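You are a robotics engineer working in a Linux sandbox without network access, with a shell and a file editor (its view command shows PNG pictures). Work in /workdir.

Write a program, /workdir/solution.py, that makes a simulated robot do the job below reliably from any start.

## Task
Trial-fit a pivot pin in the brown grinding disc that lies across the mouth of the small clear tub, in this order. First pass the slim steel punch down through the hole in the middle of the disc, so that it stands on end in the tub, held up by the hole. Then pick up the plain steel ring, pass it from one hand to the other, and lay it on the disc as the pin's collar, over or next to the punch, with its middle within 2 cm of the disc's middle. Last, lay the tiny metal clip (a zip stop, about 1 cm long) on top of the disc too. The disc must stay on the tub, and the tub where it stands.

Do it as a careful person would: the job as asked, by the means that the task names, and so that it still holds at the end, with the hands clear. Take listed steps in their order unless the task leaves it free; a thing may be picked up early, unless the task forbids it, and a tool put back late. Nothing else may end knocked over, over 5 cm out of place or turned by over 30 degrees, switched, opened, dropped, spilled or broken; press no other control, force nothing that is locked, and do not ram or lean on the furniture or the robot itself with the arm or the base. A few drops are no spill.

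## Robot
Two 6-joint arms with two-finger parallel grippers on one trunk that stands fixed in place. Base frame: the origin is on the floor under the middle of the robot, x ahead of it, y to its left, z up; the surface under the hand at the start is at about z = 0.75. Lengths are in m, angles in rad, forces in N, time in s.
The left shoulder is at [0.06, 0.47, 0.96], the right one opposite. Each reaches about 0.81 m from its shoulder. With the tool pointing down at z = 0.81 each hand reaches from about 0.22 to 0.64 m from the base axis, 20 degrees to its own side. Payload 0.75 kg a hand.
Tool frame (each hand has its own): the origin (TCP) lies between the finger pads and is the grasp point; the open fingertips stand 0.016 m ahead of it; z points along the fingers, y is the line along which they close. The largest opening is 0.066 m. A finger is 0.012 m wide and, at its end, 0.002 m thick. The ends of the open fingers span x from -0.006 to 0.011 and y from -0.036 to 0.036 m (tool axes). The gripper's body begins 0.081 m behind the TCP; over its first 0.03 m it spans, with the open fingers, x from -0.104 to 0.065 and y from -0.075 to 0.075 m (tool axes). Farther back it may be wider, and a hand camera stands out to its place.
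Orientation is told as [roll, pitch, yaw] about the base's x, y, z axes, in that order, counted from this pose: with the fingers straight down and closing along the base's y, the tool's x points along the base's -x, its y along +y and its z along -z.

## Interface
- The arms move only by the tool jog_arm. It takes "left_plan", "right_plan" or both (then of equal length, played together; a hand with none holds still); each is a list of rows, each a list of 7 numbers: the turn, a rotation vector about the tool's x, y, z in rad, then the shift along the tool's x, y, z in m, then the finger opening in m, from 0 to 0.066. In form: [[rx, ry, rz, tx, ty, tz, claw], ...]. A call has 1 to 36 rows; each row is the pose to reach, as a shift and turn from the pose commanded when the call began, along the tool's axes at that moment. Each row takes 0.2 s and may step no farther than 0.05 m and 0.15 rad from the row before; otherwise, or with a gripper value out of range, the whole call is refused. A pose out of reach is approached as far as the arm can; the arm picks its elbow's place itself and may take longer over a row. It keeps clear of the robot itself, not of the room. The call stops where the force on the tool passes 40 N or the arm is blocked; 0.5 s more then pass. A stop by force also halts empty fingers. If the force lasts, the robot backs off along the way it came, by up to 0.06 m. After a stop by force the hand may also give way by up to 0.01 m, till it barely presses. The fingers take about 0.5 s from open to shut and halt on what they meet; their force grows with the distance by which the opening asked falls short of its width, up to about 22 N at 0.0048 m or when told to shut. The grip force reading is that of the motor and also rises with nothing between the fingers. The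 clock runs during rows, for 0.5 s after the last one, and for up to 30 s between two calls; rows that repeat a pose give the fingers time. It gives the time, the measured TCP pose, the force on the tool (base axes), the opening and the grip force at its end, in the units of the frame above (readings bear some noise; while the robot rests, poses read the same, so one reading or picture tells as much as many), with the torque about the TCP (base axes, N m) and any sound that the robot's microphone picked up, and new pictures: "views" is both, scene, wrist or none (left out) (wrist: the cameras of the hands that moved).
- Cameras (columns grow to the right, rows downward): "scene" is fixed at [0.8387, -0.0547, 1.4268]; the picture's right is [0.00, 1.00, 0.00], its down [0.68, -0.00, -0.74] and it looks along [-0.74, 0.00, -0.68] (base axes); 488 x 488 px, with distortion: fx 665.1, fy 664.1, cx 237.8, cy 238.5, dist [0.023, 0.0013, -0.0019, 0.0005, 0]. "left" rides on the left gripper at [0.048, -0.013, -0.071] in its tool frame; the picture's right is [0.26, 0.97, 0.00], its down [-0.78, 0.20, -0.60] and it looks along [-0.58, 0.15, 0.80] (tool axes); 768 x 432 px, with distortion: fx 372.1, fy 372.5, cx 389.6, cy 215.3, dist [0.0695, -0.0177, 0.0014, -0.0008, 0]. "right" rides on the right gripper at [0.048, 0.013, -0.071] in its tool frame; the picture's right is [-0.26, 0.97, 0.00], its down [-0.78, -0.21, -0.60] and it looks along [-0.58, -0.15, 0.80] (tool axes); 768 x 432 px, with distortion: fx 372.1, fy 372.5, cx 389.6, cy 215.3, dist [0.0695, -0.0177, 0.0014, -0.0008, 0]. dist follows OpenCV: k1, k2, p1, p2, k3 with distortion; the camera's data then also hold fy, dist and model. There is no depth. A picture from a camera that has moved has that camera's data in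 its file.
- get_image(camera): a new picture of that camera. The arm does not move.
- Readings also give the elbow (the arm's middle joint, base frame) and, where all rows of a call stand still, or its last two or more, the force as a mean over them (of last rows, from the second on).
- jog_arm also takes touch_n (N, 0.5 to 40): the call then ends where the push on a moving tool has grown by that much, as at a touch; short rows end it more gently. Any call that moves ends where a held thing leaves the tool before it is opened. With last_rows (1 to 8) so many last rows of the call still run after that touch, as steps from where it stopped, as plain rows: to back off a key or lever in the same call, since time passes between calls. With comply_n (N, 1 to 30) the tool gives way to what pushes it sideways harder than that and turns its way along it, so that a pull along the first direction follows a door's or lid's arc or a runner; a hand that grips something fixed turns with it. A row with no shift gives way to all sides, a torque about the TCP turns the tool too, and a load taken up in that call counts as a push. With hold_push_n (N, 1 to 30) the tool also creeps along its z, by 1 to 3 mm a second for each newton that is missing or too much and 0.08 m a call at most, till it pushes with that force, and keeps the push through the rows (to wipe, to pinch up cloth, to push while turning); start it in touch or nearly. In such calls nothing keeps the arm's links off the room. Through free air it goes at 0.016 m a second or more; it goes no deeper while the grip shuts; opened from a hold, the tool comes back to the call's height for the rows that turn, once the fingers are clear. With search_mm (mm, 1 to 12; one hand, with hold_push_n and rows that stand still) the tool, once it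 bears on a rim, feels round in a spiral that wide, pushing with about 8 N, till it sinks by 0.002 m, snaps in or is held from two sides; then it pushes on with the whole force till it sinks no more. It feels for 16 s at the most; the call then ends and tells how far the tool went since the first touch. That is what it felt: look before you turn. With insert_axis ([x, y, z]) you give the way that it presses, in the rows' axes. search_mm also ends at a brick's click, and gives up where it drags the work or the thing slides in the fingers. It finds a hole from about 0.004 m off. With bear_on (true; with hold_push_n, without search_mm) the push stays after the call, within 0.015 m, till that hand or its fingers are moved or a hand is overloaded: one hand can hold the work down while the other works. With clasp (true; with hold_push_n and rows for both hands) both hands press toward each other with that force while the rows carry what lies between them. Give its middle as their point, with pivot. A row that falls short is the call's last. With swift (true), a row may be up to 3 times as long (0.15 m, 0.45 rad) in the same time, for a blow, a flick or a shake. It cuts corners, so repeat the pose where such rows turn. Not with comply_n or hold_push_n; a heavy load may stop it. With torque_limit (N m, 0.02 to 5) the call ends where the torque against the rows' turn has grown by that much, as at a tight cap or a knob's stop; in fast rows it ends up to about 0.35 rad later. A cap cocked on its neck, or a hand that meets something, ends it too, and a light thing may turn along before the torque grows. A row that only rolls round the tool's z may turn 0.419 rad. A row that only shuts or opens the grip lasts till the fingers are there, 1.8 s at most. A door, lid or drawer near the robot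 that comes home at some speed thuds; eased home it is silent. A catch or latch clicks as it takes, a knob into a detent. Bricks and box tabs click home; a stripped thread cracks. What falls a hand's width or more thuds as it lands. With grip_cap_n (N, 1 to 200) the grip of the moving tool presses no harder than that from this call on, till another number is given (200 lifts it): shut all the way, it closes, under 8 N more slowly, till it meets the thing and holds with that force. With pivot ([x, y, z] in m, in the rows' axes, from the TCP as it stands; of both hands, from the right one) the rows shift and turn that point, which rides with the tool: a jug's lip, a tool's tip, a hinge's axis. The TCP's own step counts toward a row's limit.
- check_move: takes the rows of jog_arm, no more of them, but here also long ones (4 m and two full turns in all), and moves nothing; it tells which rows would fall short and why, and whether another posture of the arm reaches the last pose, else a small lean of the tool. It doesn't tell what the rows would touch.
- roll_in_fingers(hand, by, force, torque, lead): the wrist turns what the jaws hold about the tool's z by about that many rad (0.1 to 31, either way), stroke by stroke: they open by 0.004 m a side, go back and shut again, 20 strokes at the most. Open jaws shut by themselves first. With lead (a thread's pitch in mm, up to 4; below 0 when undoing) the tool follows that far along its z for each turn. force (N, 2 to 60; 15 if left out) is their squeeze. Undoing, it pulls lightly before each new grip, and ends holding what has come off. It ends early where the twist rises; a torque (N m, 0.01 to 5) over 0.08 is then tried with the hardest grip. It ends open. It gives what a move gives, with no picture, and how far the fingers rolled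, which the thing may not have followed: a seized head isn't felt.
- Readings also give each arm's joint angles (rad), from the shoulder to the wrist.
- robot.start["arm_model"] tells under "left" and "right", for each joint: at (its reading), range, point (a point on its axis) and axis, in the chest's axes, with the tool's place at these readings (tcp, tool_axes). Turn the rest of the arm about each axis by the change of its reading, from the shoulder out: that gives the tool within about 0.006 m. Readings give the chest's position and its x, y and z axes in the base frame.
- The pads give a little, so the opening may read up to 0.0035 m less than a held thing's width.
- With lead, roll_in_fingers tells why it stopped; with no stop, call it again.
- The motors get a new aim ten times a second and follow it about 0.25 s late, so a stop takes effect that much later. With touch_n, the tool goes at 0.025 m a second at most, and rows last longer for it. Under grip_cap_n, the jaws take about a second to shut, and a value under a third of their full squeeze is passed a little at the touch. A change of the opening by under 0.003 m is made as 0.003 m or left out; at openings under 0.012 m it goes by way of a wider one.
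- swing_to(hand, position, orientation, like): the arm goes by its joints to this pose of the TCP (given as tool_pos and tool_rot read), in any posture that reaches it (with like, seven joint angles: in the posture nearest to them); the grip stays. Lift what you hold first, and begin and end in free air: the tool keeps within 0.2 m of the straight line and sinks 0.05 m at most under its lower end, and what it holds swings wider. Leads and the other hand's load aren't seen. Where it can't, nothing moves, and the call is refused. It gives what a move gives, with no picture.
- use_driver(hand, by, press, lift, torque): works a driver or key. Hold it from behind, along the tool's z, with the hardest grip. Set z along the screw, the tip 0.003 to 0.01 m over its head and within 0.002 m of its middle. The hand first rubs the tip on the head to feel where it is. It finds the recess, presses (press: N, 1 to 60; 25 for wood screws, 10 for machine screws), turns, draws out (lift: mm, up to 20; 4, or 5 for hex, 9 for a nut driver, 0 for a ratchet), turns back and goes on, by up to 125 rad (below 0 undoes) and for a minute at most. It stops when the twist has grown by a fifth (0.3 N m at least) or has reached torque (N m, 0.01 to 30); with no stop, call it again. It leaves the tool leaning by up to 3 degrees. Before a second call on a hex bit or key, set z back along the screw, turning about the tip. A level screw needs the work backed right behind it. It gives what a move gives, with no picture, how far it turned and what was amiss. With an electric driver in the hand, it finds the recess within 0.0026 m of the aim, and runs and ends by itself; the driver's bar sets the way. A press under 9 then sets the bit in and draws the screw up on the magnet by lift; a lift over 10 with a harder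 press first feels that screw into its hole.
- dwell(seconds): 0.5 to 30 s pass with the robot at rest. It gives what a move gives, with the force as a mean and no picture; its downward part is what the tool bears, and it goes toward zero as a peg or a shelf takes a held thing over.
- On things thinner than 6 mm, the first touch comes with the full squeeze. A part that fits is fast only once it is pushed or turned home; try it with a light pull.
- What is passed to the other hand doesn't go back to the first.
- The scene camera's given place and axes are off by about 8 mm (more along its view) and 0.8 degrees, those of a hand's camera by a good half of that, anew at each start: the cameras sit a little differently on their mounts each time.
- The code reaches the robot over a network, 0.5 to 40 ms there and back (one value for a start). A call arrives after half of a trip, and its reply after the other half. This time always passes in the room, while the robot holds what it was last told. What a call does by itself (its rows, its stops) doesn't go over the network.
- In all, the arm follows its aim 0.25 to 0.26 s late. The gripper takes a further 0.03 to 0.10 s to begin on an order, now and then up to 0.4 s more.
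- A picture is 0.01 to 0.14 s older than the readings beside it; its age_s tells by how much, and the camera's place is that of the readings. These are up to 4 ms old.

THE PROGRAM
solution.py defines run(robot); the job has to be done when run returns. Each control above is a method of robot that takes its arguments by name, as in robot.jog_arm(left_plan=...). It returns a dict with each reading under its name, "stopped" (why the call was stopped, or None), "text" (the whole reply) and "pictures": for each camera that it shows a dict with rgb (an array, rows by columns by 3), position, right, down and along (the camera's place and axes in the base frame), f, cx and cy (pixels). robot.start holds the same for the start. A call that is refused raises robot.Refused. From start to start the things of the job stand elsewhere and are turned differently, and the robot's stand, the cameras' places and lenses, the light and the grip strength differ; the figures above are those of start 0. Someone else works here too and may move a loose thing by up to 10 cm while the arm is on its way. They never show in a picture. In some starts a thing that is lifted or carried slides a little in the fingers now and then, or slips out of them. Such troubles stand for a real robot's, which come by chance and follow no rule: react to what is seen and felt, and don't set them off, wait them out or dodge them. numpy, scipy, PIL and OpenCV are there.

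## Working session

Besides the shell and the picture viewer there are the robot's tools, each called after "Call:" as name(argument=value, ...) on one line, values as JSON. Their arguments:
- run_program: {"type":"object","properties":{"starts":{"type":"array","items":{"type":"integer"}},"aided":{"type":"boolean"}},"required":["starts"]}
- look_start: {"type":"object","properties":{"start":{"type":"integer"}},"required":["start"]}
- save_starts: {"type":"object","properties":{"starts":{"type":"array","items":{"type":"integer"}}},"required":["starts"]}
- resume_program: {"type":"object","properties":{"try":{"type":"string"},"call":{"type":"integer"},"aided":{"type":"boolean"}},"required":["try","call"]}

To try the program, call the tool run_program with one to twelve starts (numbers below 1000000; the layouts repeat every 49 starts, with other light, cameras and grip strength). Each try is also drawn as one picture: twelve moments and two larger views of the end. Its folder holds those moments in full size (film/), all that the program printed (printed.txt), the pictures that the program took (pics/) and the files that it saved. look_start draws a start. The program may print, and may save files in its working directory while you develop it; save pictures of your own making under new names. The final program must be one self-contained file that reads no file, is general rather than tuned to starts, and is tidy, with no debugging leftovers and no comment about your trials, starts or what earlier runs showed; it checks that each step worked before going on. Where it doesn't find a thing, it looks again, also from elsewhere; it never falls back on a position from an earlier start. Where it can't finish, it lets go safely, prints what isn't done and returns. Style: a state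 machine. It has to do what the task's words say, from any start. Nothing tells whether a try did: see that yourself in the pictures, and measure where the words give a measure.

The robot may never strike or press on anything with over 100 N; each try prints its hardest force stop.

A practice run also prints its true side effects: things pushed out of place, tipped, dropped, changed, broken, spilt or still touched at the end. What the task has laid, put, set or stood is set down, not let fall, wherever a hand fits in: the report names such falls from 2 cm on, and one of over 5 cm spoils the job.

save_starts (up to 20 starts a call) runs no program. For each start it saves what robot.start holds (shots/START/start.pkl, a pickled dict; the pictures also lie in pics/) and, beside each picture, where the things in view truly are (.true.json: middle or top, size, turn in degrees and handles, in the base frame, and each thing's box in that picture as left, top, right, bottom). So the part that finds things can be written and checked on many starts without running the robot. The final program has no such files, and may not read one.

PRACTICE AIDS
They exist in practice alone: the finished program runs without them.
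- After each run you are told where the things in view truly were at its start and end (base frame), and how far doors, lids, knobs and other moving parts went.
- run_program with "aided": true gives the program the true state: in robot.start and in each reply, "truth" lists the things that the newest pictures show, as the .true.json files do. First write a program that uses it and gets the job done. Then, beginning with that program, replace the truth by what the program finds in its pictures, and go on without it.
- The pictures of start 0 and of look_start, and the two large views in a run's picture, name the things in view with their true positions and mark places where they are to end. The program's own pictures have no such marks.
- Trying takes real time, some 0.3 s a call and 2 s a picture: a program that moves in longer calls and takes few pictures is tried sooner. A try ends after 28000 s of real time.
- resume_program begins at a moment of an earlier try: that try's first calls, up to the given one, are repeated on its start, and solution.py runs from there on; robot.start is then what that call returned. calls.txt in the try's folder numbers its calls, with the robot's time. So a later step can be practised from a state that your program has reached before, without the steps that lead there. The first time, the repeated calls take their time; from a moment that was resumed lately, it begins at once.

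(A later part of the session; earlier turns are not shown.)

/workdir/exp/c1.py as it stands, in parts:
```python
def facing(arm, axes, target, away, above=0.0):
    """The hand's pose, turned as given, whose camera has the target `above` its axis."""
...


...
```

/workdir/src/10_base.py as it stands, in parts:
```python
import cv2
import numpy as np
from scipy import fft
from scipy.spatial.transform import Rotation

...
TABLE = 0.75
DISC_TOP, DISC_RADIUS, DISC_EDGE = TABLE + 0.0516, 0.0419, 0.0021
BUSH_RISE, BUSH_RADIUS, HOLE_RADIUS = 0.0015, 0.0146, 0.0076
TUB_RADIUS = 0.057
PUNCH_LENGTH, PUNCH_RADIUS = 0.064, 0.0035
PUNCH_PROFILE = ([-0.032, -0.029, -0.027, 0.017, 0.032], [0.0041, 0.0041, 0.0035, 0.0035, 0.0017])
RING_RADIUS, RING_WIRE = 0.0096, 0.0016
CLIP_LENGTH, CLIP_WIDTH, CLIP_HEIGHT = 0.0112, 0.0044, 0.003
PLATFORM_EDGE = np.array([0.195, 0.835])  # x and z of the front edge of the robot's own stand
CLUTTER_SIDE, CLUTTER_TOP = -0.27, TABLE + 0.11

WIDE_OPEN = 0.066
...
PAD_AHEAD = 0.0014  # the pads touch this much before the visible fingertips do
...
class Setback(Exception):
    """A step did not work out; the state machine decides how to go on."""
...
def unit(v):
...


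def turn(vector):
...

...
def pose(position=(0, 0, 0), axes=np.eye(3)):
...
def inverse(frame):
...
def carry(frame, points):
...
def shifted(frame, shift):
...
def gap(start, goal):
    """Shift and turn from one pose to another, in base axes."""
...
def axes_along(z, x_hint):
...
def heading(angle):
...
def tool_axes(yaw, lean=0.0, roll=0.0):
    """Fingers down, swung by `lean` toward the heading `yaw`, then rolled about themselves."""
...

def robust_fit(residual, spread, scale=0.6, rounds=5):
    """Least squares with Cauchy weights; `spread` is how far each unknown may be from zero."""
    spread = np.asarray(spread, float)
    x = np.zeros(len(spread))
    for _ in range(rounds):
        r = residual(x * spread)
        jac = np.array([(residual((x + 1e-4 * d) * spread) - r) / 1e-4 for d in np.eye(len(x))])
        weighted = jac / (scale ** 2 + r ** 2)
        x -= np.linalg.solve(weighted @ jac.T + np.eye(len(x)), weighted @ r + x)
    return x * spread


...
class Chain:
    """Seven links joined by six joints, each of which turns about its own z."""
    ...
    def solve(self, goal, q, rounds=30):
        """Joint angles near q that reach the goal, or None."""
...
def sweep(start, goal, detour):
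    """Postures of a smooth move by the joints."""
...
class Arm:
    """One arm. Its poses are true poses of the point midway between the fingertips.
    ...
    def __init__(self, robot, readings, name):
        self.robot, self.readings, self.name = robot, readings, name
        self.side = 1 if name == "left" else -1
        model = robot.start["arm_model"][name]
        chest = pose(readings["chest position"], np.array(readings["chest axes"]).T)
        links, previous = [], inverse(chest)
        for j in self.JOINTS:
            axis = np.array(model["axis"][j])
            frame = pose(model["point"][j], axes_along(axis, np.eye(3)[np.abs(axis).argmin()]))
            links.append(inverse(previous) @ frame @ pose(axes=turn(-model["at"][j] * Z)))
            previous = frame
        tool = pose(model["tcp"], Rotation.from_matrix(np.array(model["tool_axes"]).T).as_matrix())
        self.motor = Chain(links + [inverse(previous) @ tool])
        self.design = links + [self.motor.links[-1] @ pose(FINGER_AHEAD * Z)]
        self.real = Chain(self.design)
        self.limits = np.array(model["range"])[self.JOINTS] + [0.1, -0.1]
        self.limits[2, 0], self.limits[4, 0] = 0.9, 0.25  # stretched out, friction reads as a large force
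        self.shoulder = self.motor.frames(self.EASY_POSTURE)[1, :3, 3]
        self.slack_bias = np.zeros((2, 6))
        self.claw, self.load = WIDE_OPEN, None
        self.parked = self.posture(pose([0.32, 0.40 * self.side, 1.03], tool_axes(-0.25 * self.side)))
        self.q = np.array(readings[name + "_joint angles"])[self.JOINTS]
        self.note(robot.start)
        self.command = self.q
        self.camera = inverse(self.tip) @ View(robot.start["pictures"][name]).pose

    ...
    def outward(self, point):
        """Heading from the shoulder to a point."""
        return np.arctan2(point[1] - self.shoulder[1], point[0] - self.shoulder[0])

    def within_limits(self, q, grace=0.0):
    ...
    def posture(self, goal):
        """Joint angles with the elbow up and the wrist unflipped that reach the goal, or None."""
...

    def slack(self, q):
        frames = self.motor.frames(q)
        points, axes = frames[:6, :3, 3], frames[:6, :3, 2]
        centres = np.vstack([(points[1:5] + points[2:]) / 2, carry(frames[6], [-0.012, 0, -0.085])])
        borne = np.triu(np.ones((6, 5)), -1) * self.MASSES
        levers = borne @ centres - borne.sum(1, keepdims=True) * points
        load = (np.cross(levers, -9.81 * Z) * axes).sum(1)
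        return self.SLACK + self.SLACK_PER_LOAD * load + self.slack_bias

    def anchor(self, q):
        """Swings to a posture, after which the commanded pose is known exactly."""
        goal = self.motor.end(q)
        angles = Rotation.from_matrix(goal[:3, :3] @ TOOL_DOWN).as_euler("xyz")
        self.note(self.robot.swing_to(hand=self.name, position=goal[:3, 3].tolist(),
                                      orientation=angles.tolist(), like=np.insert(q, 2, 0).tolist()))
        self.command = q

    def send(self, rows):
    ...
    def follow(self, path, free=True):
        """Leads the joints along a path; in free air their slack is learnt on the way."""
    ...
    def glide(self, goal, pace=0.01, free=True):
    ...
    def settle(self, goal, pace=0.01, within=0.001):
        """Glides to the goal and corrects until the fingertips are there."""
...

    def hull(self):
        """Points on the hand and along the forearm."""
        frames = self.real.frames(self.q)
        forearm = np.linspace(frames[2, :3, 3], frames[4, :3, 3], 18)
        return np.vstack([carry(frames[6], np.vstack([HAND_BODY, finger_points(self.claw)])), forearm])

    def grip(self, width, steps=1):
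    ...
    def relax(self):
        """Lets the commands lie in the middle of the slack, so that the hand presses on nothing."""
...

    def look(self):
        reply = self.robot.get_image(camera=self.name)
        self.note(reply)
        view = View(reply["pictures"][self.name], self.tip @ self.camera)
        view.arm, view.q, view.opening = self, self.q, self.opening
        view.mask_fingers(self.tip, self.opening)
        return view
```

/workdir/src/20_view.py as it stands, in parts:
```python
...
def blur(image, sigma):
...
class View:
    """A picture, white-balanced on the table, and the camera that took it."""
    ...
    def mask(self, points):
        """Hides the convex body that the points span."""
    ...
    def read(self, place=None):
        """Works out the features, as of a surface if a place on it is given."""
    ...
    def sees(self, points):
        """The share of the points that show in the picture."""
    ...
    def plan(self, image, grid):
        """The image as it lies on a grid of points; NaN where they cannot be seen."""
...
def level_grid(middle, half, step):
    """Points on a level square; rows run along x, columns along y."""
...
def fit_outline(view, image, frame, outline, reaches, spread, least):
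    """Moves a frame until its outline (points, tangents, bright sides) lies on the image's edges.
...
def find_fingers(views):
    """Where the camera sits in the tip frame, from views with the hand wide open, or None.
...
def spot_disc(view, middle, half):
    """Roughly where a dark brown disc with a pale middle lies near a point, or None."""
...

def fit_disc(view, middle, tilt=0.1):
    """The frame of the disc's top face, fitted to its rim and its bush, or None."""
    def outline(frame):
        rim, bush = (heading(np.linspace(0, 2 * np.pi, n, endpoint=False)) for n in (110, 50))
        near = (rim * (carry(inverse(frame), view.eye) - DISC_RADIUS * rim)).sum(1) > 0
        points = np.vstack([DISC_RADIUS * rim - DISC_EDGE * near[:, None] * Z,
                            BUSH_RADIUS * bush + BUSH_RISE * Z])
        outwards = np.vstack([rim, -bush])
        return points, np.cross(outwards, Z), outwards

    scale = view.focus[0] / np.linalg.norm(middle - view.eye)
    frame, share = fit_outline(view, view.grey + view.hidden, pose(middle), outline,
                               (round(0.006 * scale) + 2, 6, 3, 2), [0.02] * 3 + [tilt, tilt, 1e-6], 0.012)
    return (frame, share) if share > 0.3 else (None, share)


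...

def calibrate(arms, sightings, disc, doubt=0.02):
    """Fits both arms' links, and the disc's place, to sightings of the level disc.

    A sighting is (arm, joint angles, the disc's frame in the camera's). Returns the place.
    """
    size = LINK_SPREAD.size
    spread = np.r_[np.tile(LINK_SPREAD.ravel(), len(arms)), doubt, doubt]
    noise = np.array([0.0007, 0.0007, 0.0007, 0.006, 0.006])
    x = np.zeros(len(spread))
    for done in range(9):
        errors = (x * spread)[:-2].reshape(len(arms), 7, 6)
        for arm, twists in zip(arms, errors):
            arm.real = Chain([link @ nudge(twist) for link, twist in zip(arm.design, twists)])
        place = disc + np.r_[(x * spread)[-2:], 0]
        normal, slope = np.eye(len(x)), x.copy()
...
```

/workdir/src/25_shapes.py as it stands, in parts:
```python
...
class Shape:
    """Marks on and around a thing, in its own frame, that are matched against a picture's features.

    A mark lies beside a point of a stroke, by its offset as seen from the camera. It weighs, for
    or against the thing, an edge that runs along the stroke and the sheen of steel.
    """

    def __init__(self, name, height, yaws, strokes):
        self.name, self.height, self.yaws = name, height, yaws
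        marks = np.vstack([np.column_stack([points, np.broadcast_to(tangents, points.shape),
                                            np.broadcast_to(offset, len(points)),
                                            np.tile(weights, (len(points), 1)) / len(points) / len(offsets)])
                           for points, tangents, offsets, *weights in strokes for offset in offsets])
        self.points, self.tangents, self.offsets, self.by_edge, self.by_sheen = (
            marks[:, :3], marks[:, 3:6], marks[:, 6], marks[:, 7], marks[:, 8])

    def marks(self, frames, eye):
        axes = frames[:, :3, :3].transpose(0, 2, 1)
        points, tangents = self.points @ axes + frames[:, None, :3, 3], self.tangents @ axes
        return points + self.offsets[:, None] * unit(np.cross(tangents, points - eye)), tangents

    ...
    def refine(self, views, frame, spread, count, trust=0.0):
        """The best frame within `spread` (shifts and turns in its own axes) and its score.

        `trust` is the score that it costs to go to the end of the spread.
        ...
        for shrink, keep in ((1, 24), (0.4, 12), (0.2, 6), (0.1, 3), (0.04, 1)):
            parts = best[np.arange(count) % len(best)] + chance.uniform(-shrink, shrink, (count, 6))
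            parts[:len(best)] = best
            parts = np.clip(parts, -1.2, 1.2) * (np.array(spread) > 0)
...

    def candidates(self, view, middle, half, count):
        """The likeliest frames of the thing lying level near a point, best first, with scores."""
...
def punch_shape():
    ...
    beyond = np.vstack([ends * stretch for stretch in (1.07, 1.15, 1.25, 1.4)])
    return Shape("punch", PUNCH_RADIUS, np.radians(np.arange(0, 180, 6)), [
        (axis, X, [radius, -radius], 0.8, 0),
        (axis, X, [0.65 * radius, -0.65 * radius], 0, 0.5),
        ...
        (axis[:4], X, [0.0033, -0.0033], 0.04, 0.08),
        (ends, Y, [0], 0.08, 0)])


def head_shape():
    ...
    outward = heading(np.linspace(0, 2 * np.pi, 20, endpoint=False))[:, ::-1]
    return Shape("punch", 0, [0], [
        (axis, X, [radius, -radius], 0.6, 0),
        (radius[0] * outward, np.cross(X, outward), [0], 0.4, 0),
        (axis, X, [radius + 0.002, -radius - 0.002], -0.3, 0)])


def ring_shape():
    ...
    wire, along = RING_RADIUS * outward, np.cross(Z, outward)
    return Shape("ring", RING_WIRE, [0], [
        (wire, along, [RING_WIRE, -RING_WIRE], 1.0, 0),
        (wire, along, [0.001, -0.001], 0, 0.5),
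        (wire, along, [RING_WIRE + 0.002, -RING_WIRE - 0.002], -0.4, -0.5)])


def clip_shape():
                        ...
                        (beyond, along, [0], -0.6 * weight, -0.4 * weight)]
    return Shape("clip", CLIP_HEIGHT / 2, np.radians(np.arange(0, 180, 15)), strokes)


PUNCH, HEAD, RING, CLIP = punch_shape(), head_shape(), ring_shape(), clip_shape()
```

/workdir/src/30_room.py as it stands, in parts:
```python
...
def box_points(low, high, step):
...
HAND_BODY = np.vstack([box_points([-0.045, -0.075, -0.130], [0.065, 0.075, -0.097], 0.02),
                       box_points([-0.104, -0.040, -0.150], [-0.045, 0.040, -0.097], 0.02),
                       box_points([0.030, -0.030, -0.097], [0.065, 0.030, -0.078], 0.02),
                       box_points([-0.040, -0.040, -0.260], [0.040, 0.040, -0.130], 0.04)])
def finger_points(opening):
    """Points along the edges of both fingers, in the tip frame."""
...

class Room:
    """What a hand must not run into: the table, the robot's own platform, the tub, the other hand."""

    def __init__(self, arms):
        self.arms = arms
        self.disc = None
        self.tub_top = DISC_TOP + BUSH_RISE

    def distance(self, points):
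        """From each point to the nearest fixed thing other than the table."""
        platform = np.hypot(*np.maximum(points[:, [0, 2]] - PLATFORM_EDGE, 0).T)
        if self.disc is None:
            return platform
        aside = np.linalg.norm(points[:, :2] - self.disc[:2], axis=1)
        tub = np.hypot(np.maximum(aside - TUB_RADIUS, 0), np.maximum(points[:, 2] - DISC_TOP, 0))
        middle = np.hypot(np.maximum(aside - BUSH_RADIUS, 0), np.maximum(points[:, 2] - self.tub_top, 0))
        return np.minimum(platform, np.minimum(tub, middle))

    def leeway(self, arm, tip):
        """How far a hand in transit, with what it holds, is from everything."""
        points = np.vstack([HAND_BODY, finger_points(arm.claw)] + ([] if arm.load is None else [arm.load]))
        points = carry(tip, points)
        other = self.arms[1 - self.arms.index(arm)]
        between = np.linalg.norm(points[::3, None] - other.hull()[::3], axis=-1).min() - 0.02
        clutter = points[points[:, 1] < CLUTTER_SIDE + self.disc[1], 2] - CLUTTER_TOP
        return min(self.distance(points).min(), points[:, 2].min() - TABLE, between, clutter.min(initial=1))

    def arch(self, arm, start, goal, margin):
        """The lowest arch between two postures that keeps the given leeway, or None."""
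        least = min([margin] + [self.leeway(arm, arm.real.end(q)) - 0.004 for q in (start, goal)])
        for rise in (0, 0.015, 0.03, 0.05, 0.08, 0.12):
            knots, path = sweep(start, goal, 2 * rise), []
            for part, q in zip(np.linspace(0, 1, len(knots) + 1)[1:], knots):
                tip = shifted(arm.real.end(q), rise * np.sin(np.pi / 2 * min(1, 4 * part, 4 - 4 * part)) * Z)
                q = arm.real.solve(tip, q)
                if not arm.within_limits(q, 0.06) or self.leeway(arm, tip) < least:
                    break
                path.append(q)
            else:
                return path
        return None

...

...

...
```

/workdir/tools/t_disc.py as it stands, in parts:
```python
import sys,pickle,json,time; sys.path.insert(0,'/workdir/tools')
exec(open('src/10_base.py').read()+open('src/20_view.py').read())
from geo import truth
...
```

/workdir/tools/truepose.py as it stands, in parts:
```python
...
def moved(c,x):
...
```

View /workdir/view/m.png

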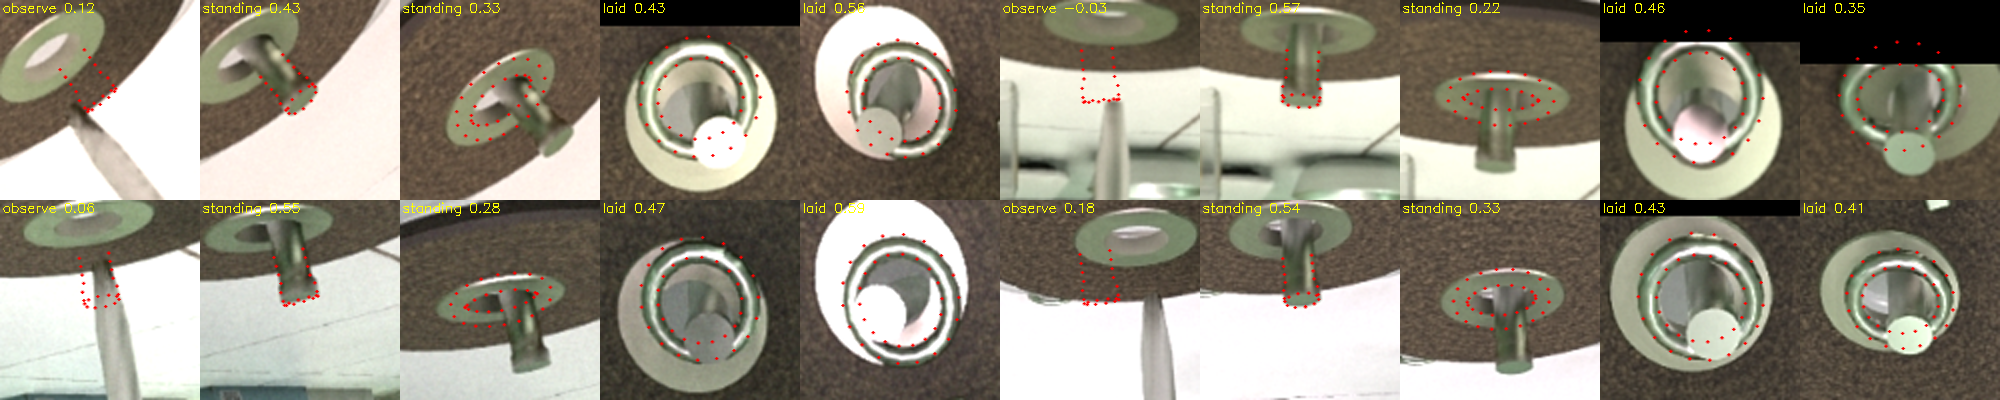

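```bash
cd /workdir && python3 - <<'E'
s=open('src/10_base.py').read()
s=s.replace('''import cv2
import numpy as np
from scipy import fft
''','''import itertools

import cv2
import numpy as np
from scipy import fft
''')
s=s.replace('''CLUTTER_SIDE, CLUTTER_TOP = -0.27, TABLE + 0.11
''','''STORE_SIDE, STORE_TOP = -0.27, TABLE + 0.11  # this far right of the tub, other things may stand
''')
s=s.replace('''def robust_fit(''','''def bearing(vector):
    return np.arctan2(vector[1], vector[0])


def apart(a, b):
    """Distance as seen from above."""
    return np.linalg.norm(np.asarray(a)[..., :2] - np.asarray(b)[..., :2], axis=-1)


def cheapest(options, surcharge):
    """Of (cost, choice) pairs, the choice that costs least with its surcharge; None if none will do."""
    least, best = np.inf, None
    for cost, choice in sorted(options, key=lambda option: option[0]):
        if cost >= least:
            break
        cost += surcharge(choice)
        if cost < least:
            least, best = cost, choice
    return best


def robust_fit(''')
s=s.replace('''        self.claw, self.load = WIDE_OPEN, None
''','''        self.claw, self.adrift = WIDE_OPEN, True
        self.held = self.hold = None  # the shape in the fingers, and its frame in the tip's
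''')
s=s.replace('''        return np.arctan2(point[1] - self.shoulder[1], point[0] - self.shoulder[0])
''','''        return bearing(point - self.shoulder)
''')
s=s.replace('''    def slack(self, q):''','''    def strain(self, *tips):
        """How awkward these poses are for the arm; infinite if one is out of reach."""
        total = 0.0
        for tip in tips:
            q = self.posture(tip)
            if q is None:
                return np.inf
            excess = np.maximum([1.2 - q[2], 0.6 - q[4], abs(q[3]) - 1.2, abs(q[5]) - 2.2], 0)
            total += excess ** 2 @ [4, 2, 0.3, 0.5]
        return total

    def slack(self, q):''')
s=s.replace('''like=np.insert(q, 2, 0).tolist()))
        self.command = q
''','''like=np.insert(q, 2, 0).tolist()))
        self.command, self.adrift = q, False
''')
s=s.replace('''            self.command = self.q
            raise Setback(f"the {self.name} arm was stopped''','''            self.command, self.adrift = self.q, True
            raise Setback(f"the {self.name} arm was stopped''')
s=s.replace('''    def hull(self):
        """Points on the hand and along the forearm."""
        frames = self.real.frames(self.q)
        forearm = np.linspace(frames[2, :3, 3], frames[4, :3, 3], 18)
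        return np.vstack([carry(frames[6], np.vstack([HAND_BODY, finger_points(self.claw)])), forearm])
''','''    def lower(self, goal, pace):
        """Glides down to the goal and tells how far above it the hand was held up."""
        self.glide(goal, pace, free=False)
        return self.tip[2, 3] - goal[2, 3]

    def front(self):
        """Points on the fingers and on what they hold, in the tip frame."""
        load = [carry(self.hold, self.held.body)] if self.held else []
        return np.vstack([finger_points(self.opening)] + load)

    def hull(self):
        """Points on the hand and along the forearm."""
        frames = self.real.frames(self.q)
        forearm = np.linspace(frames[2, :3, 3], frames[4, :3, 3], 18)
        return np.vstack([carry(frames[6], np.vstack([HAND_BODY, finger_points(self.opening)])), forearm])

    def fits(self, shape):
        """Whether the shut fingers stand as far apart as a good grip on the thing leaves them."""
        return shape.widths[0] < self.opening < shape.widths[1]

    def check_grip(self):
        if not self.fits(self.held):
            raise Setback(f"the {self.held.name} is not well held: the fingers read {self.opening:.4f} m")

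    def let_go(self):
        self.held = None
        self.grip(min(self.opening + 0.014, WIDE_OPEN))
''')
s=s.replace('''    def look(self):''','''    def facing(self, axes, target, away):
        """The pose, turned as given, from which the camera looks straight at the target."""
        return pose(target - axes @ carry(self.camera, away * Z), axes)

    def look(self):''')
open('src/10_base.py','w').write(s)

s=open('src/20_view.py').read()
s=s.replace('''def fit_disc(view, middle, tilt=0.1):
    """The frame of the disc's top face, fitted to its rim and its bush, or None."""''','''def fit_disc(view, middle, tilt):
    """The frame of the disc's top face, fitted to its rim and its bush, and the share confirmed."""''')
s=s.replace('''    frame, share = fit_outline(view, view.grey + view.hidden, pose(middle), outline,
                               (round(0.006 * scale) + 2, 6, 3, 2), [0.02] * 3 + [tilt, tilt, 1e-6], 0.012)
    return (frame, share) if share > 0.3 else (None, share)
''','''    return fit_outline(view, view.grey + view.hidden, pose(middle), outline,
                       (round(0.006 * scale) + 2, 6, 3, 2), [0.02] * 3 + [tilt, tilt, 1e-6], 0.012)


def find_disc(view, near, tilt=0.02):
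    """The frame of the disc, at a place or some way from it, or None."""
    fits = [fit_disc(view, middle, tilt) for middle in (near, spot_disc(view, near, 0.13)) if middle is not None]
    frame, share = max(fits, key=lambda fit: fit[1])
    return frame if share > 0.4 else None
''')
s=s.replace('def calibrate(arms, sightings, disc, doubt=0.02):','def calibrate(arms, sightings, disc):').replace('len(arms)), doubt, doubt]','len(arms)), 0.02, 0.02]')
open('src/20_view.py','w').write(s)

s=open('src/25_shapes.py').read()
s=s.replace('''    or against the thing, an edge that runs along the stroke and the sheen of steel.
    """

    def __init__(self, name, height, yaws, strokes):
        self.name, self.height, self.yaws = name, height, yaws
''','''    or against the thing, an edge that runs along the stroke and the sheen of steel.
    `height` is that of its middle where it lies, `yaws` are the turns that make it look different,
    and `widths` are the least and most that the fingers read when they hold it well.
    """

    def __init__(self, name, strokes, height=0.0, yaws=(0,), widths=None):
        self.name, self.height, self.yaws, self.widths = name, height, yaws, widths
        self.body = np.vstack([points for points, _, _, by_edge, _ in strokes if by_edge > 0])
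''')
s=s.replace('''            parts = best[np.arange(count) % len(best)] + chance.uniform(-shrink, shrink, (count, 6))
''','''            strides = chance.uniform(-shrink, shrink, (count, 6)) * chance.uniform(0.4, 1, (count, 1))
            parts = best[np.arange(count) % len(best)] + strides
''')
s=s.replace('''    return Shape("punch", PUNCH_RADIUS, np.radians(np.arange(0, 180, 6)), [
''','''    strokes = [
''').replace('''        (ends, Y, [0], 0.08, 0)])
''','''        (ends, Y, [0], 0.08, 0)]
    return Shape("punch", strokes, PUNCH_RADIUS, np.radians(np.arange(0, 180, 6)), (0.005, 0.0095))
''')
s=s.replace('''    return Shape("punch", 0, [0], [
''','''    strokes = [
''').replace('''-radius - 0.002], -0.3, 0)])
''','''-radius - 0.002], -0.3, 0)]
    return Shape("head of the punch", strokes)
''')
s=s.replace('''    return Shape("ring", RING_WIRE, [0], [
''','''    strokes = [
''').replace('''-RING_WIRE - 0.002], -0.4, -0.5)])
''','''-RING_WIRE - 0.002], -0.4, -0.5)]
    return Shape("ring", strokes, RING_WIRE, widths=(0.0185, 0.025))
''')
s=s.replace('''Shape("clip", CLIP_HEIGHT / 2, np.radians(np.arange(0, 180, 15)), strokes)''','''Shape("clip", strokes, CLIP_HEIGHT / 2, np.radians(np.arange(0, 180, 15)), (0.0012, 0.014))''')
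open('src/25_shapes.py','w').write(s)

s=open('src/30_room.py').read()
s=s[:s.index('class Room:')]+'''class Room:
    """What a hand must not run into: the table, the robot's own platform, the tub, the other hand."""

    def __init__(self, arms):
        self.arms = arms
        self.disc = np.array([0.45, 0.0, DISC_TOP])
        self.store_edge = STORE_SIDE
        self.top = DISC_TOP + BUSH_RISE  # of what stands in the middle of the disc
        self.chance = np.random.default_rng(0)

    def other(self, arm):
        return self.arms[1 - self.arms.index(arm)]

    def nearest(self, point):
        return min(self.arms, key=lambda arm: apart(arm.shoulder, point))

    def from_middle(self, points):
        return np.hypot(np.maximum(apart(points, self.disc) - BUSH_RADIUS, 0),
                        np.maximum(points[:, 2] - self.top, 0))

    def distance(self, points):
        """From each point to the nearest fixed thing other than the table."""
        platform = np.hypot(*np.maximum(points[:, [0, 2]] - PLATFORM_EDGE, 0).T)
        tub = np.hypot(np.maximum(apart(points, self.disc) - TUB_RADIUS, 0), np.maximum(points[:, 2] - DISC_TOP, 0))
        return np.min([platform, tub, self.from_middle(points)], axis=0)

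    def from_store(self, points):
        return np.maximum(points[:, 1] - self.store_edge, points[:, 2] - STORE_TOP).min()

    def crowding(self, tip, opening=None):
        """How tight it is for a hand at work; the fingers count only if their opening is given."""
        body, fingers = carry(tip, HAND_BODY), np.inf
        if opening is not None:
            measure = self.from_middle if tip[2, 3] > DISC_TOP - 0.01 else self.distance
            fingers = measure(carry(tip, finger_points(opening))).min()
        free = min(self.distance(body).min(), body[:, 2].min() - TABLE)
        if fingers < 0.001 or free < 0.01:
            return np.inf
        return max(1 - fingers / 0.01, 0) + max(1 - free / 0.03, 0) + 30 * max(-self.from_store(body), 0)

    def leeway(self, arm, tip):
        """How far a hand in transit, with what it holds, is from everything, wherever the tub may be."""
        points = carry(tip, np.vstack([HAND_BODY, arm.front()]))
        between = cdist(points[::2], self.other(arm).hull()[::2]).min() - 0.015
        return min(self.distance(points).min(), between,
                   points[:, 2].min() - self.top + 0.03, self.from_store(points) + 0.03)

    def arch(self, arm, start, goal, margin):
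        """The lowest arch between two postures that keeps the given leeway, or None."""
        ends = [min(margin, self.leeway(arm, arm.real.end(q)) - 0.004) for q in (start, goal)]
        for rise in (0, 0.015, 0.03, 0.05, 0.08, 0.12):
            knots, path = sweep(start, goal, 2 * rise), []
            for part, q in zip(np.linspace(0, 1, len(knots) + 1)[1:], knots):
                tip = shifted(arm.real.end(q), rise * np.sin(np.pi / 2 * min(1, 4 * part, 4 - 4 * part)) * Z)
                q = arm.real.solve(tip, q)
                if not arm.within_limits(q, 0.1) or self.leeway(arm, tip) < np.interp(part, (0.3, 0.7), ends):
                    break
                path.append(q)
            else:
                return path
        return None

    def route(self, arm, goal, margin):
        """Postures that lead to the goal, if need be by way of the parking place."""
        for knots in ([arm.q, goal], [arm.q, arm.parked, goal]):
            legs = [self.arch(arm, a, b, margin) for a, b in zip(knots, knots[1:])]
            if all(legs):
                return sum(legs, [])
        raise Setback(f"there is no clear way for the {arm.name} arm")

    def travel(self, arm, goal, margin=0.025):
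        """Takes the hand to a pose; the other one makes way unless it holds something."""
        q = arm.posture(goal)
        if q is None:
            raise Setback(f"the {arm.name} arm cannot reach that far")
        if not self.other(arm).held:
            self.park(self.other(arm))
        arm.follow(self.route(arm, q, margin))

    def park(self, arm):
        if np.abs(arm.q - arm.parked).max() > 0.05:
            arm.follow(self.route(arm, arm.parked, 0.025))

    def withdraw(self, arm):
        """Takes the hand away from the other one and up into free air."""
        if np.linalg.norm(gap(arm.tip, self.other(arm).tip)[:3]) < 0.05:
            arm.glide(arm.tip @ pose(-0.05 * Z), 0.006, free=False)
        lacking = self.top + 0.02 - carry(arm.tip, arm.front())[:, 2].min()
        if lacking > 0:
            arm.glide(shifted(arm.tip, lacking * Z), 0.006, free=False)
        if arm.adrift:
            arm.anchor(arm.q)
        if not arm.held and arm.claw < WIDE_OPEN:
            arm.grip(WIDE_OPEN)

    def vantage(self, arm, target, away, slope, earlier=()):
        """A pose whose camera looks down on the target at about that slope, unlike the earlier views."""
        aim = inverse(arm.camera @ pose(axes=turn(0.1 * X)))
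        in_the_way = target - self.other(arm).hull()
        options = []
        for azimuth, steeper in itertools.product(np.arange(0, 2 * np.pi, np.pi / 10), (0, 0.15, 0.3, -0.15)):
            sight = heading(azimuth) * np.cos(slope + steeper) - Z * np.sin(slope + steeper)
            beside = np.linalg.norm(np.cross(in_the_way[in_the_way @ sight > 0.005], sight), axis=1)
            cost = (3 * abs(steeper) + 3 * max(1 - beside.min(initial=1) / 0.015, 0)
                    + sum(12 * max(sight @ unit(target - view.eye) - 0.75, 0) for view in earlier))
            for roll, farther in itertools.product(np.arange(0, 2 * np.pi, np.pi / 5), (0, 0.04)):
                axes = axes_along(sight, heading(azimuth + np.pi / 2)) @ turn(roll * Z)
                tip = pose(target - (away + farther) * sight, axes) @ aim
                way = np.linalg.norm(gap(arm.tip, tip) * [1, 1, 1, 0.2, 0.2, 0.2])
                options.append((cost + 15 * farther + way + self.chance.uniform(0, 0.3), tip))

        def surcharge(tip):
            strain = arm.strain(tip)
            clear = strain < 3 and min(self.leeway(arm, shifted(tip, up * Z)) for up in (0, 0.05)) > 0.03
            return strain if clear else np.inf

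        tip = cheapest(options, surcharge)
        if tip is None:
            raise Setback(f"the {arm.name} hand finds no place to look from")
        return tip
'''
open('src/30_room.py','w').write(s)
s=open('src/10_base.py').read()
s=s.replace('from scipy.spatial.transform','from scipy.spatial.distance import cdist\nfrom scipy.spatial.transform')
open('src/10_base.py','w').write(s)
E
cat > src/40_eyes.py <<'E'


# --------------------------------------------------------------------------
# Looking

LOW, STEEP = 0.5, 1.0  # slopes of the line of sight
FAINT, CLEAR = 0.4, 0.55  # scores that are worth a closer look, and that settle the matter


class Eyes:
    """Finds the disc and the things, always in fresh pictures."""

    def __init__(self, robot, room):
        self.robot, self.room = robot, room
        self.scene_shift = np.zeros(3)
        self.last_seen = {}
        self.doubts = []  # places where a thing seemed to lie but was not found or not caught

    def look(self, arm, target, away, slope, earlier=()):
        if not self.room.other(arm).held:
            self.room.park(self.room.other(arm))
        self.room.travel(arm, self.room.vantage(arm, target, away, slope, earlier))
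        return arm.look()

    def disc_from_afar(self):
        """Roughly where the scene camera sees the disc, or None."""
        scene = View(self.robot.get_image(camera="scene")["pictures"]["scene"])
        middle = spot_disc(scene, np.array([0.45, 0.0, 0.0]), 0.3)
        return None if middle is None else middle + self.scene_shift

    def locate_disc(self):
        """Finds the disc anew, with the scene camera or else from high above."""
        middle, views = self.disc_from_afar(), []
        while middle is None:
            if len(views) == 4:
                raise Setback("the disc is not to be seen")
            views.append(self.look(self.room.arms[len(views) // 2], self.room.disc, 0.35, STEEP, views))
            middle = spot_disc(views[-1], self.room.disc, 0.3)
        self.room.disc = middle

    def mount_camera(self, arm):
        """Measures where the camera sits, by the fingers in its pictures."""
        views = [View(self.robot.start["pictures"][arm.name])]
        for aside in (0, 0.1, -0.1, 0.05):
            self.room.travel(arm, shifted(arm.real.end(arm.parked), aside * Y + abs(aside) * X))
            views.append(arm.look())
            camera = find_fingers(views)
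            if camera is not None:
                arm.camera = camera
                return
        raise Setback(f"the {arm.name} camera does not show the fingers")

    def outlooks(self, arm, count):
        """Turns of the hand, with distances, that show the disc from postures unlike each other."""
        room, outlooks, postures = self.room, [], []
        for yaw, lean, roll, away in room.chance.uniform([-1.3, -0.3, -2.9, 0.16], [1.3, 1.35, 2.9, 0.22], (2500, 4)):
            axes = tool_axes(arm.outward(room.disc) + yaw, lean, roll)
            tip = arm.facing(axes, room.disc, away)
            q = arm.posture(tip) if len(outlooks) < 100 and (tip @ arm.camera)[2, 2] < -0.6 else None
            if q is not None and q[2] > 1.0 and abs(q[3]) < 1.9 and room.leeway(arm, tip) > 0.05:
                outlooks.append((axes, away))
                postures.append(q * [3, 3, 2, 1, 1.5, 0.6])
        if len(outlooks) < count:
            raise Setback(f"the disc is too far from the {arm.name} arm")
        postures = np.array(postures)
        chosen = [np.linalg.norm(postures - postures.mean(0), axis=1).argmin()]
        while len(chosen) < count:
            chosen.append(cdist(postures, postures[chosen]).min(1).argmax())
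        return [outlooks[i] for i in chosen[:1] + sorted(chosen[1:], key=lambda i: postures[i, 5])]

    def calibrate_arms(self):
        """Looks at the disc from many postures and fits the arms' links to what was seen."""
        room, sightings, guess = self.room, [], self.room.disc
        for arm in room.arms:
            arm.real = Chain(arm.design)
        for arm in room.arms:
            for axes, away in self.outlooks(arm, 7):
                tip = arm.facing(axes, room.disc, away)
                if arm.posture(tip) is None:
                    continue
                room.travel(arm, tip)
                view = arm.look()
                frame = find_disc(view, room.disc, tilt=0.1)
                if frame is not None:
                    sightings.append((arm, view.q, inverse(view.pose) @ frame))
                    room.disc = calibrate(room.arms, sightings, guess)
            room.park(arm)
        for arm in room.arms:
            misses = [np.linalg.norm((arm.real.end(q) @ arm.camera @ seen)[:3, 3] - room.disc)
                      for looker, q, seen in sightings if looker is arm]
            if len(misses) < 4 or max(misses) > 0.003:
                raise Setback(f"the {arm.name} arm's sightings of the disc do not agree")
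        self.scene_shift += room.disc - guess

    def study_disc(self, arm, slope, rise=0.0):
        """Two views of the disc from different sides, made to agree on where it is."""
        room, views = self.room, []
        for _ in range(6):
            view = self.look(arm, room.disc + rise * Z, 0.17, slope, views)
            frame = find_disc(view, room.disc)
            if frame is None:
                middle = self.disc_from_afar()
                if middle is not None and apart(middle, room.disc) > 0.015:
                    room.disc = middle
                continue
            if not views or np.linalg.norm(frame[:3, 3] - room.disc) > 0.007:
                room.disc, views = frame[:3, 3], []
            view.pose = shifted(view.pose, room.disc - frame[:3, 3])
            views.append(view.read())
            if len(views) == 2:
                return views
        raise Setback("the disc is not to be seen well")

    def punch_head(self, views):
        """Where the top of the standing punch is from the disc's middle, by low views, or None."""
        upright = pose(self.room.disc + PUNCH_PROUD * Z, axes_along(X, -Z))
        frame, score = HEAD.refine(views, upright, [0.001, 0.01, 0.01, 0, 0.22, 0.22], 4000, trust=0.02)
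        return frame[:3, 3] - self.room.disc if score > 0.3 else None

    def on_disc(self, shape, views):
        """The frame of a thing that lies on the disc, by steep views, or None."""
        disc = self.room.disc
        if shape is RING:
            level = pose(disc + (BUSH_RISE + RING_WIRE) * Z)
            frame, score = RING.refine([view.read() for view in views], level,
                                       [0.035, 0.035, 0.0015, 0.15, 0.15, 0], 8000, trust=0.01)
            return frame if score > 0.3 else None
        found = [frame for view in views for frame, _ in shape.candidates(view, disc, 0.005, 2)]
        frame, score = max((shape.refine(views, frame, [0.002, 0.002, 0.001, 0, 0, 0.1], 300) for frame in found),
                           key=lambda fit: fit[1])
        return frame if score > CLEAR and apart(frame[:3, 3], disc) < DISC_RADIUS else None

    def on_table(self, view):
        """Prepares a view for finding things on the table, and notes if the tub has been moved."""
        room = self.room
        frame = find_disc(view, room.disc)
        if frame is not None and apart(frame[:3, 3], room.disc) > 0.007:
            room.disc = frame[:3, 3]
        rim = room.disc + TUB_RADIUS * heading(np.arange(0, 2 * np.pi, 0.3))
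        view.mask(np.vstack([rim, (rim - room.disc) * 0.85 + [*room.disc[:2], TABLE]]))
        view.mask(box_points([0.0, -0.7, TABLE], [PLATFORM_EDGE[0], 0.7, PLATFORM_EDGE[1]], 0.04))
        return view

    def confirm(self, shape, near):
        """The frame of a thing that lies on the table about there, by two close looks, or None."""
        arm, near, views = self.room.nearest(near), np.r_[near[:2], TABLE], []
        for _ in range(2):
            views.append(self.on_table(self.look(arm, near, 0.17, STEEP - 0.1, views)))
        best, least = None, CLEAR
        for found in [frame for view in views for frame, _ in shape.candidates(view, near, 0.02, 1)]:
            for frame in (found, found @ pose(axes=turn(np.pi * Z))):
                fits = [shape.refine([view], frame, [0.005, 0.005, 0, 0, 0, 0.1], 600) for view in views]
                score = np.mean([fit[1] for fit in fits])
                if score > least:
                    best, least = max(fits, key=lambda fit: fit[1])[0], score
        return best

    def search(self, shape, side):
        """Looks over the table until the thing is found: where it was last seen, then on that side, then all over."""
        room = self.room
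        cells = level_grid(np.array([0.5, 0.0, TABLE]), 0.5, 0.02)
        reach = np.min([apart(cells, arm.shoulder) for arm in room.arms], axis=0)
        chances = np.where((cells[..., 1] - room.disc[1]) * side > 0, 1.0, 0.1)
        chances *= np.where(np.abs(cells[..., 1]) < 0.37, 1, 0.2) * np.where(reach < 0.68, 1, 0.3)
        if shape in self.last_seen:
            chances += 30 * np.exp(-(apart(cells, self.last_seen[shape]) / 0.1) ** 2)
            if apart(self.last_seen[shape], room.disc) < TUB_RADIUS + 0.03:
                frame = self.on_disc(shape, self.study_disc(room.nearest(room.disc), STEEP))
                if frame is not None:
                    return frame
        chances *= (cells[..., 0] > 0.23) & (reach < 0.75) & (apart(cells, room.disc) > TUB_RADIUS)
        views = []
        for _ in range(20):
            target = cells.reshape(-1, 3)[(blur(chances, 3) * (chances > 0)).argmax()]
            views.append(self.on_table(self.look(room.nearest(target), target, 0.26, STEEP, views[-1:])))
            for frame, score in shape.candidates(views[-1], target, 0.16, 4):
                doubted = sum(apart(frame[:3, 3], place) < 0.015 for place in self.doubts)
                if score > FAINT + 0.2 * doubted and frame[0, 3] > 0.21:
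                    found = self.confirm(shape, frame[:3, 3])
                    if found is not None:
                        self.last_seen[shape] = found[:3, 3]
                        return found
                    self.doubts.append(frame[:3, 3])
            shown = views[-1].sees(cells[..., None, :] + 0.015 * heading(np.arange(4) * np.pi / 2)) == 1
            near = (np.linalg.norm(cells - views[-1].eye, axis=-1) < 0.36) & (apart(cells, target) < 0.18)
            chances *= np.where(shown & near, 0.1, np.where(apart(cells, target) < 0.05, 0.7, 1))
        self.doubts.clear()
        raise Setback(f"the {shape.name} is not to be found")
E
cat > src/50_job.py <<'E'


# --------------------------------------------------------------------------
# Grips

def low_grasp(point, height, yaw, lean):
    """The tip pose that has a finger corner on the surface and a point that high above it well within the pads."""
    slant = abs(lean)
    behind = height * np.tan(slant + (0.2 if lean > 0 else 0.35))
    ahead = min(height / max(np.tan(slant), 1e-6), 0.0098 / np.cos(slant) + height * np.tan(0.27 - slant))
    forward = heading(yaw) * (1 if lean > 0 else -1)
    corner = point - height * Z - (ahead - behind) / 2 * forward
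    end = pose(corner + 0.0049 * (np.cos(slant) * forward + np.sin(slant) * Z), tool_axes(yaw, lean))
    return end @ pose(-PAD_AHEAD * Z)


def grasps(shape, frame):
    """Ways to take a lying thing, as (cost, tip pose, opening before the grip)."""
    middle, along, leans = frame[:3, 3], bearing(frame[:3, 0]), np.radians(np.arange(-36, 41, 4))
    if shape is PUNCH:
        # Held under its head with the fingers slanting toward its tip, it can be stood upright.
        neck = carry(frame, (0.007 - PUNCH_LENGTH / 2) * X)
        for lean, skew in itertools.product(np.radians([12, 16, 20, 25, 30]), (0, -0.2, 0.2)):
            yield 3 * abs(skew) + abs(lean - 0.38), low_grasp(neck, shape.height, along + np.pi + skew, -lean), 0.024
        for lean, way in itertools.product(leans, (0, np.pi)):
            yield 4 + abs(lean), low_grasp(middle, shape.height, along + way, lean), 0.024
    elif shape is RING:
        for lean, yaw in itertools.product(leans, np.arange(0, 2 * np.pi, np.pi / 10)):
            for opening in (0.038, 0.03):
                yield 2 * abs(lean) + 50 * (0.038 - opening), low_grasp(middle, shape.height, yaw, lean), opening
    else:
        for lean, quarter in itertools.product(leans, range(4)):
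            tip = low_grasp(middle, 0.0018, along + quarter * np.pi / 2, lean)
            for opening in (0.022, 0.016):
                yield 2 * abs(lean) + quarter % 2 + 80 * (0.022 - opening), tip, opening


def levelled(arm, axis):
    """The hand's present axes, turned the short way until an axis of what it holds points down."""
    now = arm.tip[:3, :3] @ arm.hold[:3, :3] @ axis
    across = np.cross(now, -Z)
    return turn(across * np.arccos(np.clip(-now[2], -1, 1)) / max(np.linalg.norm(across), 1e-9)) @ arm.tip[:3, :3]


def resting(arm, axes, place):
    """The tip pose, turned as given, that has the held thing over a place and nothing lower than it."""
    middle, lowest = axes @ arm.hold[:3, 3], (arm.front() @ axes[2]).min() - 0.002
    return pose(place - [middle[0], middle[1], lowest], axes)


# --------------------------------------------------------------------------
# The job

HOVER = 0.07  # above the table, before and after a grip
MOST_SETBACKS = 12


class Job:
    """The state machine. Each state is a method that returns the next state."""

    def __init__(self, robot):
        readings = dict(robot.start)
        self.robot = robot
        self.arms = [Arm(robot, readings, name) for name in ("left", "right")]
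        self.room = Room(self.arms)
        self.eyes = Eyes(robot, self.room)
        self.calibrated = False
        self.receiver = None  # the hand that the ring was passed to
        self.head = self.ring = np.zeros(3)  # from the disc's middle
        self.undone = [PUNCH, RING, CLIP]
        self.setbacks = self.tries_in_hand = 0

    def run(self):
        state = self.prepare
        while state:
            print(state.__name__.replace("_", " "))
            try:
                state = state()
            except (Setback, self.robot.Refused) as trouble:
                print("setback:", trouble)
                self.setbacks += 1
                if self.setbacks > MOST_SETBACKS + 3:
                    break
                state = self.recover
        print("not done: " + ", ".join(shape.name for shape in self.undone) if self.undone else "all done")

    @property
    def holder(self):
        return next((arm for arm in self.arms if arm.held), None)

    # States

    def prepare(self):
        for arm in self.arms:
            arm.anchor(arm.parked)
        for arm in self.arms:
            self.eyes.mount_camera(arm)
        self.eyes.locate_disc()
        self.room.store_edge = self.room.disc[1] + STORE_SIDE
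        self.eyes.calibrate_arms()
        self.calibrated = True
        return self.fetch_punch

    def fetch_punch(self):
        self.fetch(PUNCH, self.arms, side=1)
        return self.fit_punch if self.punch_goal() is not None else self.put_down

    def fit_punch(self):
        arm = self.holder
        goal = self.line_up(self.punch_goal, 0.056, [0.012, 0.006, 0.012, 0, 0.35, 0.06])
        if arm.lower(shifted(goal, 0.034 * Z), 0.003) > 0.005:
            raise Setback("the punch has missed the hole")
        arm.settle(shifted(goal, 0.032 * Z), 0.003)
        if arm.lower(goal, 0.003) > 0.008:
            raise Setback("the punch does not go down")
        self.room.top = DISC_TOP + PUNCH_PROUD
        self.release(0.045 * Z - 0.02 * goal[:3, 2])
        return self.inspect

    def fetch_ring(self):
        self.fetch(RING, [self.receiver] if self.receiver else self.arms, side=1)
        return self.lay_ring if self.receiver else self.pass_ring

    def pass_ring(self):
        giver = self.holder
        taker = self.room.other(giver)
        offer, grip = self.meeting(giver, taker)
        self.room.travel(giver, offer)
        ring, views = giver.tip @ giver.hold, []
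        self.room.travel(taker, shifted(ring @ grip, 0.06 * ring[:3, 2]), 0.015)
        for back, aside in ((0.06, 0.025), (0.03, -0.015)):
            taker.glide(shifted(ring @ grip @ pose(aside * X), back * ring[:3, 2]))
            views.append(taker.look().read())
        giver.check_grip()
        ring, score = RING.refine(views, ring, [0.007, 0.006, 0.006, 0.05, 0.4, 0], 6000, trust=0.06)
        if score < 0.15:
            raise Setback("the ring does not show in the hand")
        taker.grip(0.04)
        taker.settle(shifted(ring @ grip, 0.012 * ring[:3, 2]), 0.006)
        taker.settle(ring @ grip, 0.003)
        taker.relax()
        giver.relax()
        taker.grip(0, 6)
        if not taker.fits(RING):
            raise Setback("the other hand has not caught the ring")
        taker.held, taker.hold, self.receiver = RING, inverse(taker.tip) @ ring, taker
        taker.hold[1, 3] = 0
        giver.let_go()
        giver.glide(shifted(giver.tip, -0.05 * ring[:3, 2]), 0.006)
        giver.grip(WIDE_OPEN)
        taker.check_grip()
        self.tries_in_hand = 0
        return self.lay_ring

    def lay_ring(self):
        arm = self.holder
        goal = self.line_up(self.ring_goal, 0.028, [0.007, 0.007, 0.007, 0.35, 0.35, 0])
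        if arm.lower(shifted(goal, -0.25 * self.head * [1, 1, 0]), 0.003) > 0.007:
            raise Setback("the ring does not go down")
        self.release(0.04 * Z)
        return self.inspect

    def fetch_clip(self):
        self.fetch(CLIP, self.arms, side=-1)
        return self.lay_clip

    def lay_clip(self):
        arm, room = self.holder, self.room
        goal, disc = self.clip_goal(), room.disc
        room.travel(arm, arm.facing(goal[:3, :3], disc, 0.17))
        frame = find_disc(arm.look(), disc)
        if frame is None or apart(frame[:3, 3], disc) > 0.007:
            self.eyes.locate_disc()
            raise Setback("the disc is not where it was")
        room.disc = frame[:3, 3]
        goal = shifted(goal, room.disc - disc)
        room.travel(arm, shifted(goal, 0.04 * Z), 0.015)
        arm.settle(shifted(goal, 0.008 * Z), 0.005)
        arm.check_grip()
        arm.lower(goal, 0.002)
        self.release(0.04 * Z, 0.008)
        return self.inspect

    def inspect(self):
        """Sees what is on the disc as it should be, and goes on with the first thing that is not."""
        arm, eyes = self.room.nearest(self.room.disc), self.eyes
        self.undone = [PUNCH, RING, CLIP]
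        head = eyes.punch_head(eyes.study_disc(arm, LOW, 0.01))
        if head is None:
            return self.fetch_punch
        self.head, self.room.top = head, DISC_TOP + PUNCH_PROUD
        self.undone.remove(PUNCH)
        if not self.receiver:
            return self.fetch_ring
        views = eyes.study_disc(arm, STEEP + 0.1)
        ring = eyes.on_disc(RING, views)
        if ring is None or apart(ring[:3, 3], self.room.disc) > 0.018:
            return self.fetch_ring
        self.ring = ring[:3, 3] - self.room.disc
        self.undone.remove(RING)
        if CLIP not in eyes.last_seen or eyes.on_disc(CLIP, views) is None:
            return self.fetch_clip
        self.undone.remove(CLIP)
        return self.finish

    def recover(self):
        """Gets both hands clear, then goes on with what is still well held or takes stock."""
        for arm in self.arms:
            if arm.held and arm.opening < 0.001:
                self.eyes.last_seen[arm.held], arm.held = arm.tip[:3, 3], None
            if not arm.held and arm.claw < WIDE_OPEN:
                arm.let_go()
        for arm in sorted(self.arms, key=lambda arm: arm is self.holder):
            self.room.withdraw(arm)
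        arm, goes_on = self.holder, self.setbacks <= MOST_SETBACKS
        if arm is None:
            return self.finish if not goes_on else self.inspect if self.calibrated else self.prepare
        self.tries_in_hand += 1
        if not goes_on or not arm.fits(arm.held) or self.tries_in_hand > 1:
            return self.put_down
        return {PUNCH: self.fit_punch, RING: self.lay_ring if self.receiver else self.pass_ring,
                CLIP: self.lay_clip}[arm.held]

    def put_down(self):
        """Lays what is held on a free place of the table, so that it can be taken better."""
        arm, room = self.holder, self.room
        middle = np.r_[(arm.shoulder + 0.47 * heading(arm.outward(room.disc) + 0.4 * arm.side))[:2], TABLE]
        view = self.eyes.on_table(self.eyes.look(arm, middle, 0.22, STEEP))
        others = [frame[:3, 3] for shape in self.undone if shape is not arm.held
                  for frame, score in shape.candidates(view, middle, 0.12, 2) if score > FAINT]
        flat = levelled(arm, Z * np.sign(arm.hold[2, 2]))
        options = []
        for place in level_grid(middle, 0.08, 0.02).reshape(-1, 3):
            free = min([room.distance(place[None])[0]] + [apart(place, other) for other in others])
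            for yaw in np.arange(0, 2 * np.pi, np.pi / 8):
                tip = resting(arm, turn(yaw * Z) @ flat, place)
                along = (tip @ arm.hold)[:3, 0] @ heading(arm.outward(place))
                options.append((5 * apart(place, middle) + 60 * max(0.07 - free, 0)
                                + 2 * abs(along) * (arm.held is PUNCH), tip))
        goal = cheapest(options, lambda tip: arm.strain(tip, shifted(tip, HOVER * Z)) + room.crowding(tip, 0.03))
        if goal is None:
            raise Setback("there is no free place on the table")
        room.travel(arm, shifted(goal, (HOVER + 0.01) * Z))
        for height in (0.05, 0.04, 0.03, 0.02, 0.01, 0.0):
            if arm.lower(shifted(goal, height * Z), 0.004) > 0.005:
                break
        arm.relax()
        self.release(HOVER * Z)
        return self.inspect if self.setbacks <= MOST_SETBACKS else self.finish

    def finish(self):
        for arm in self.arms:
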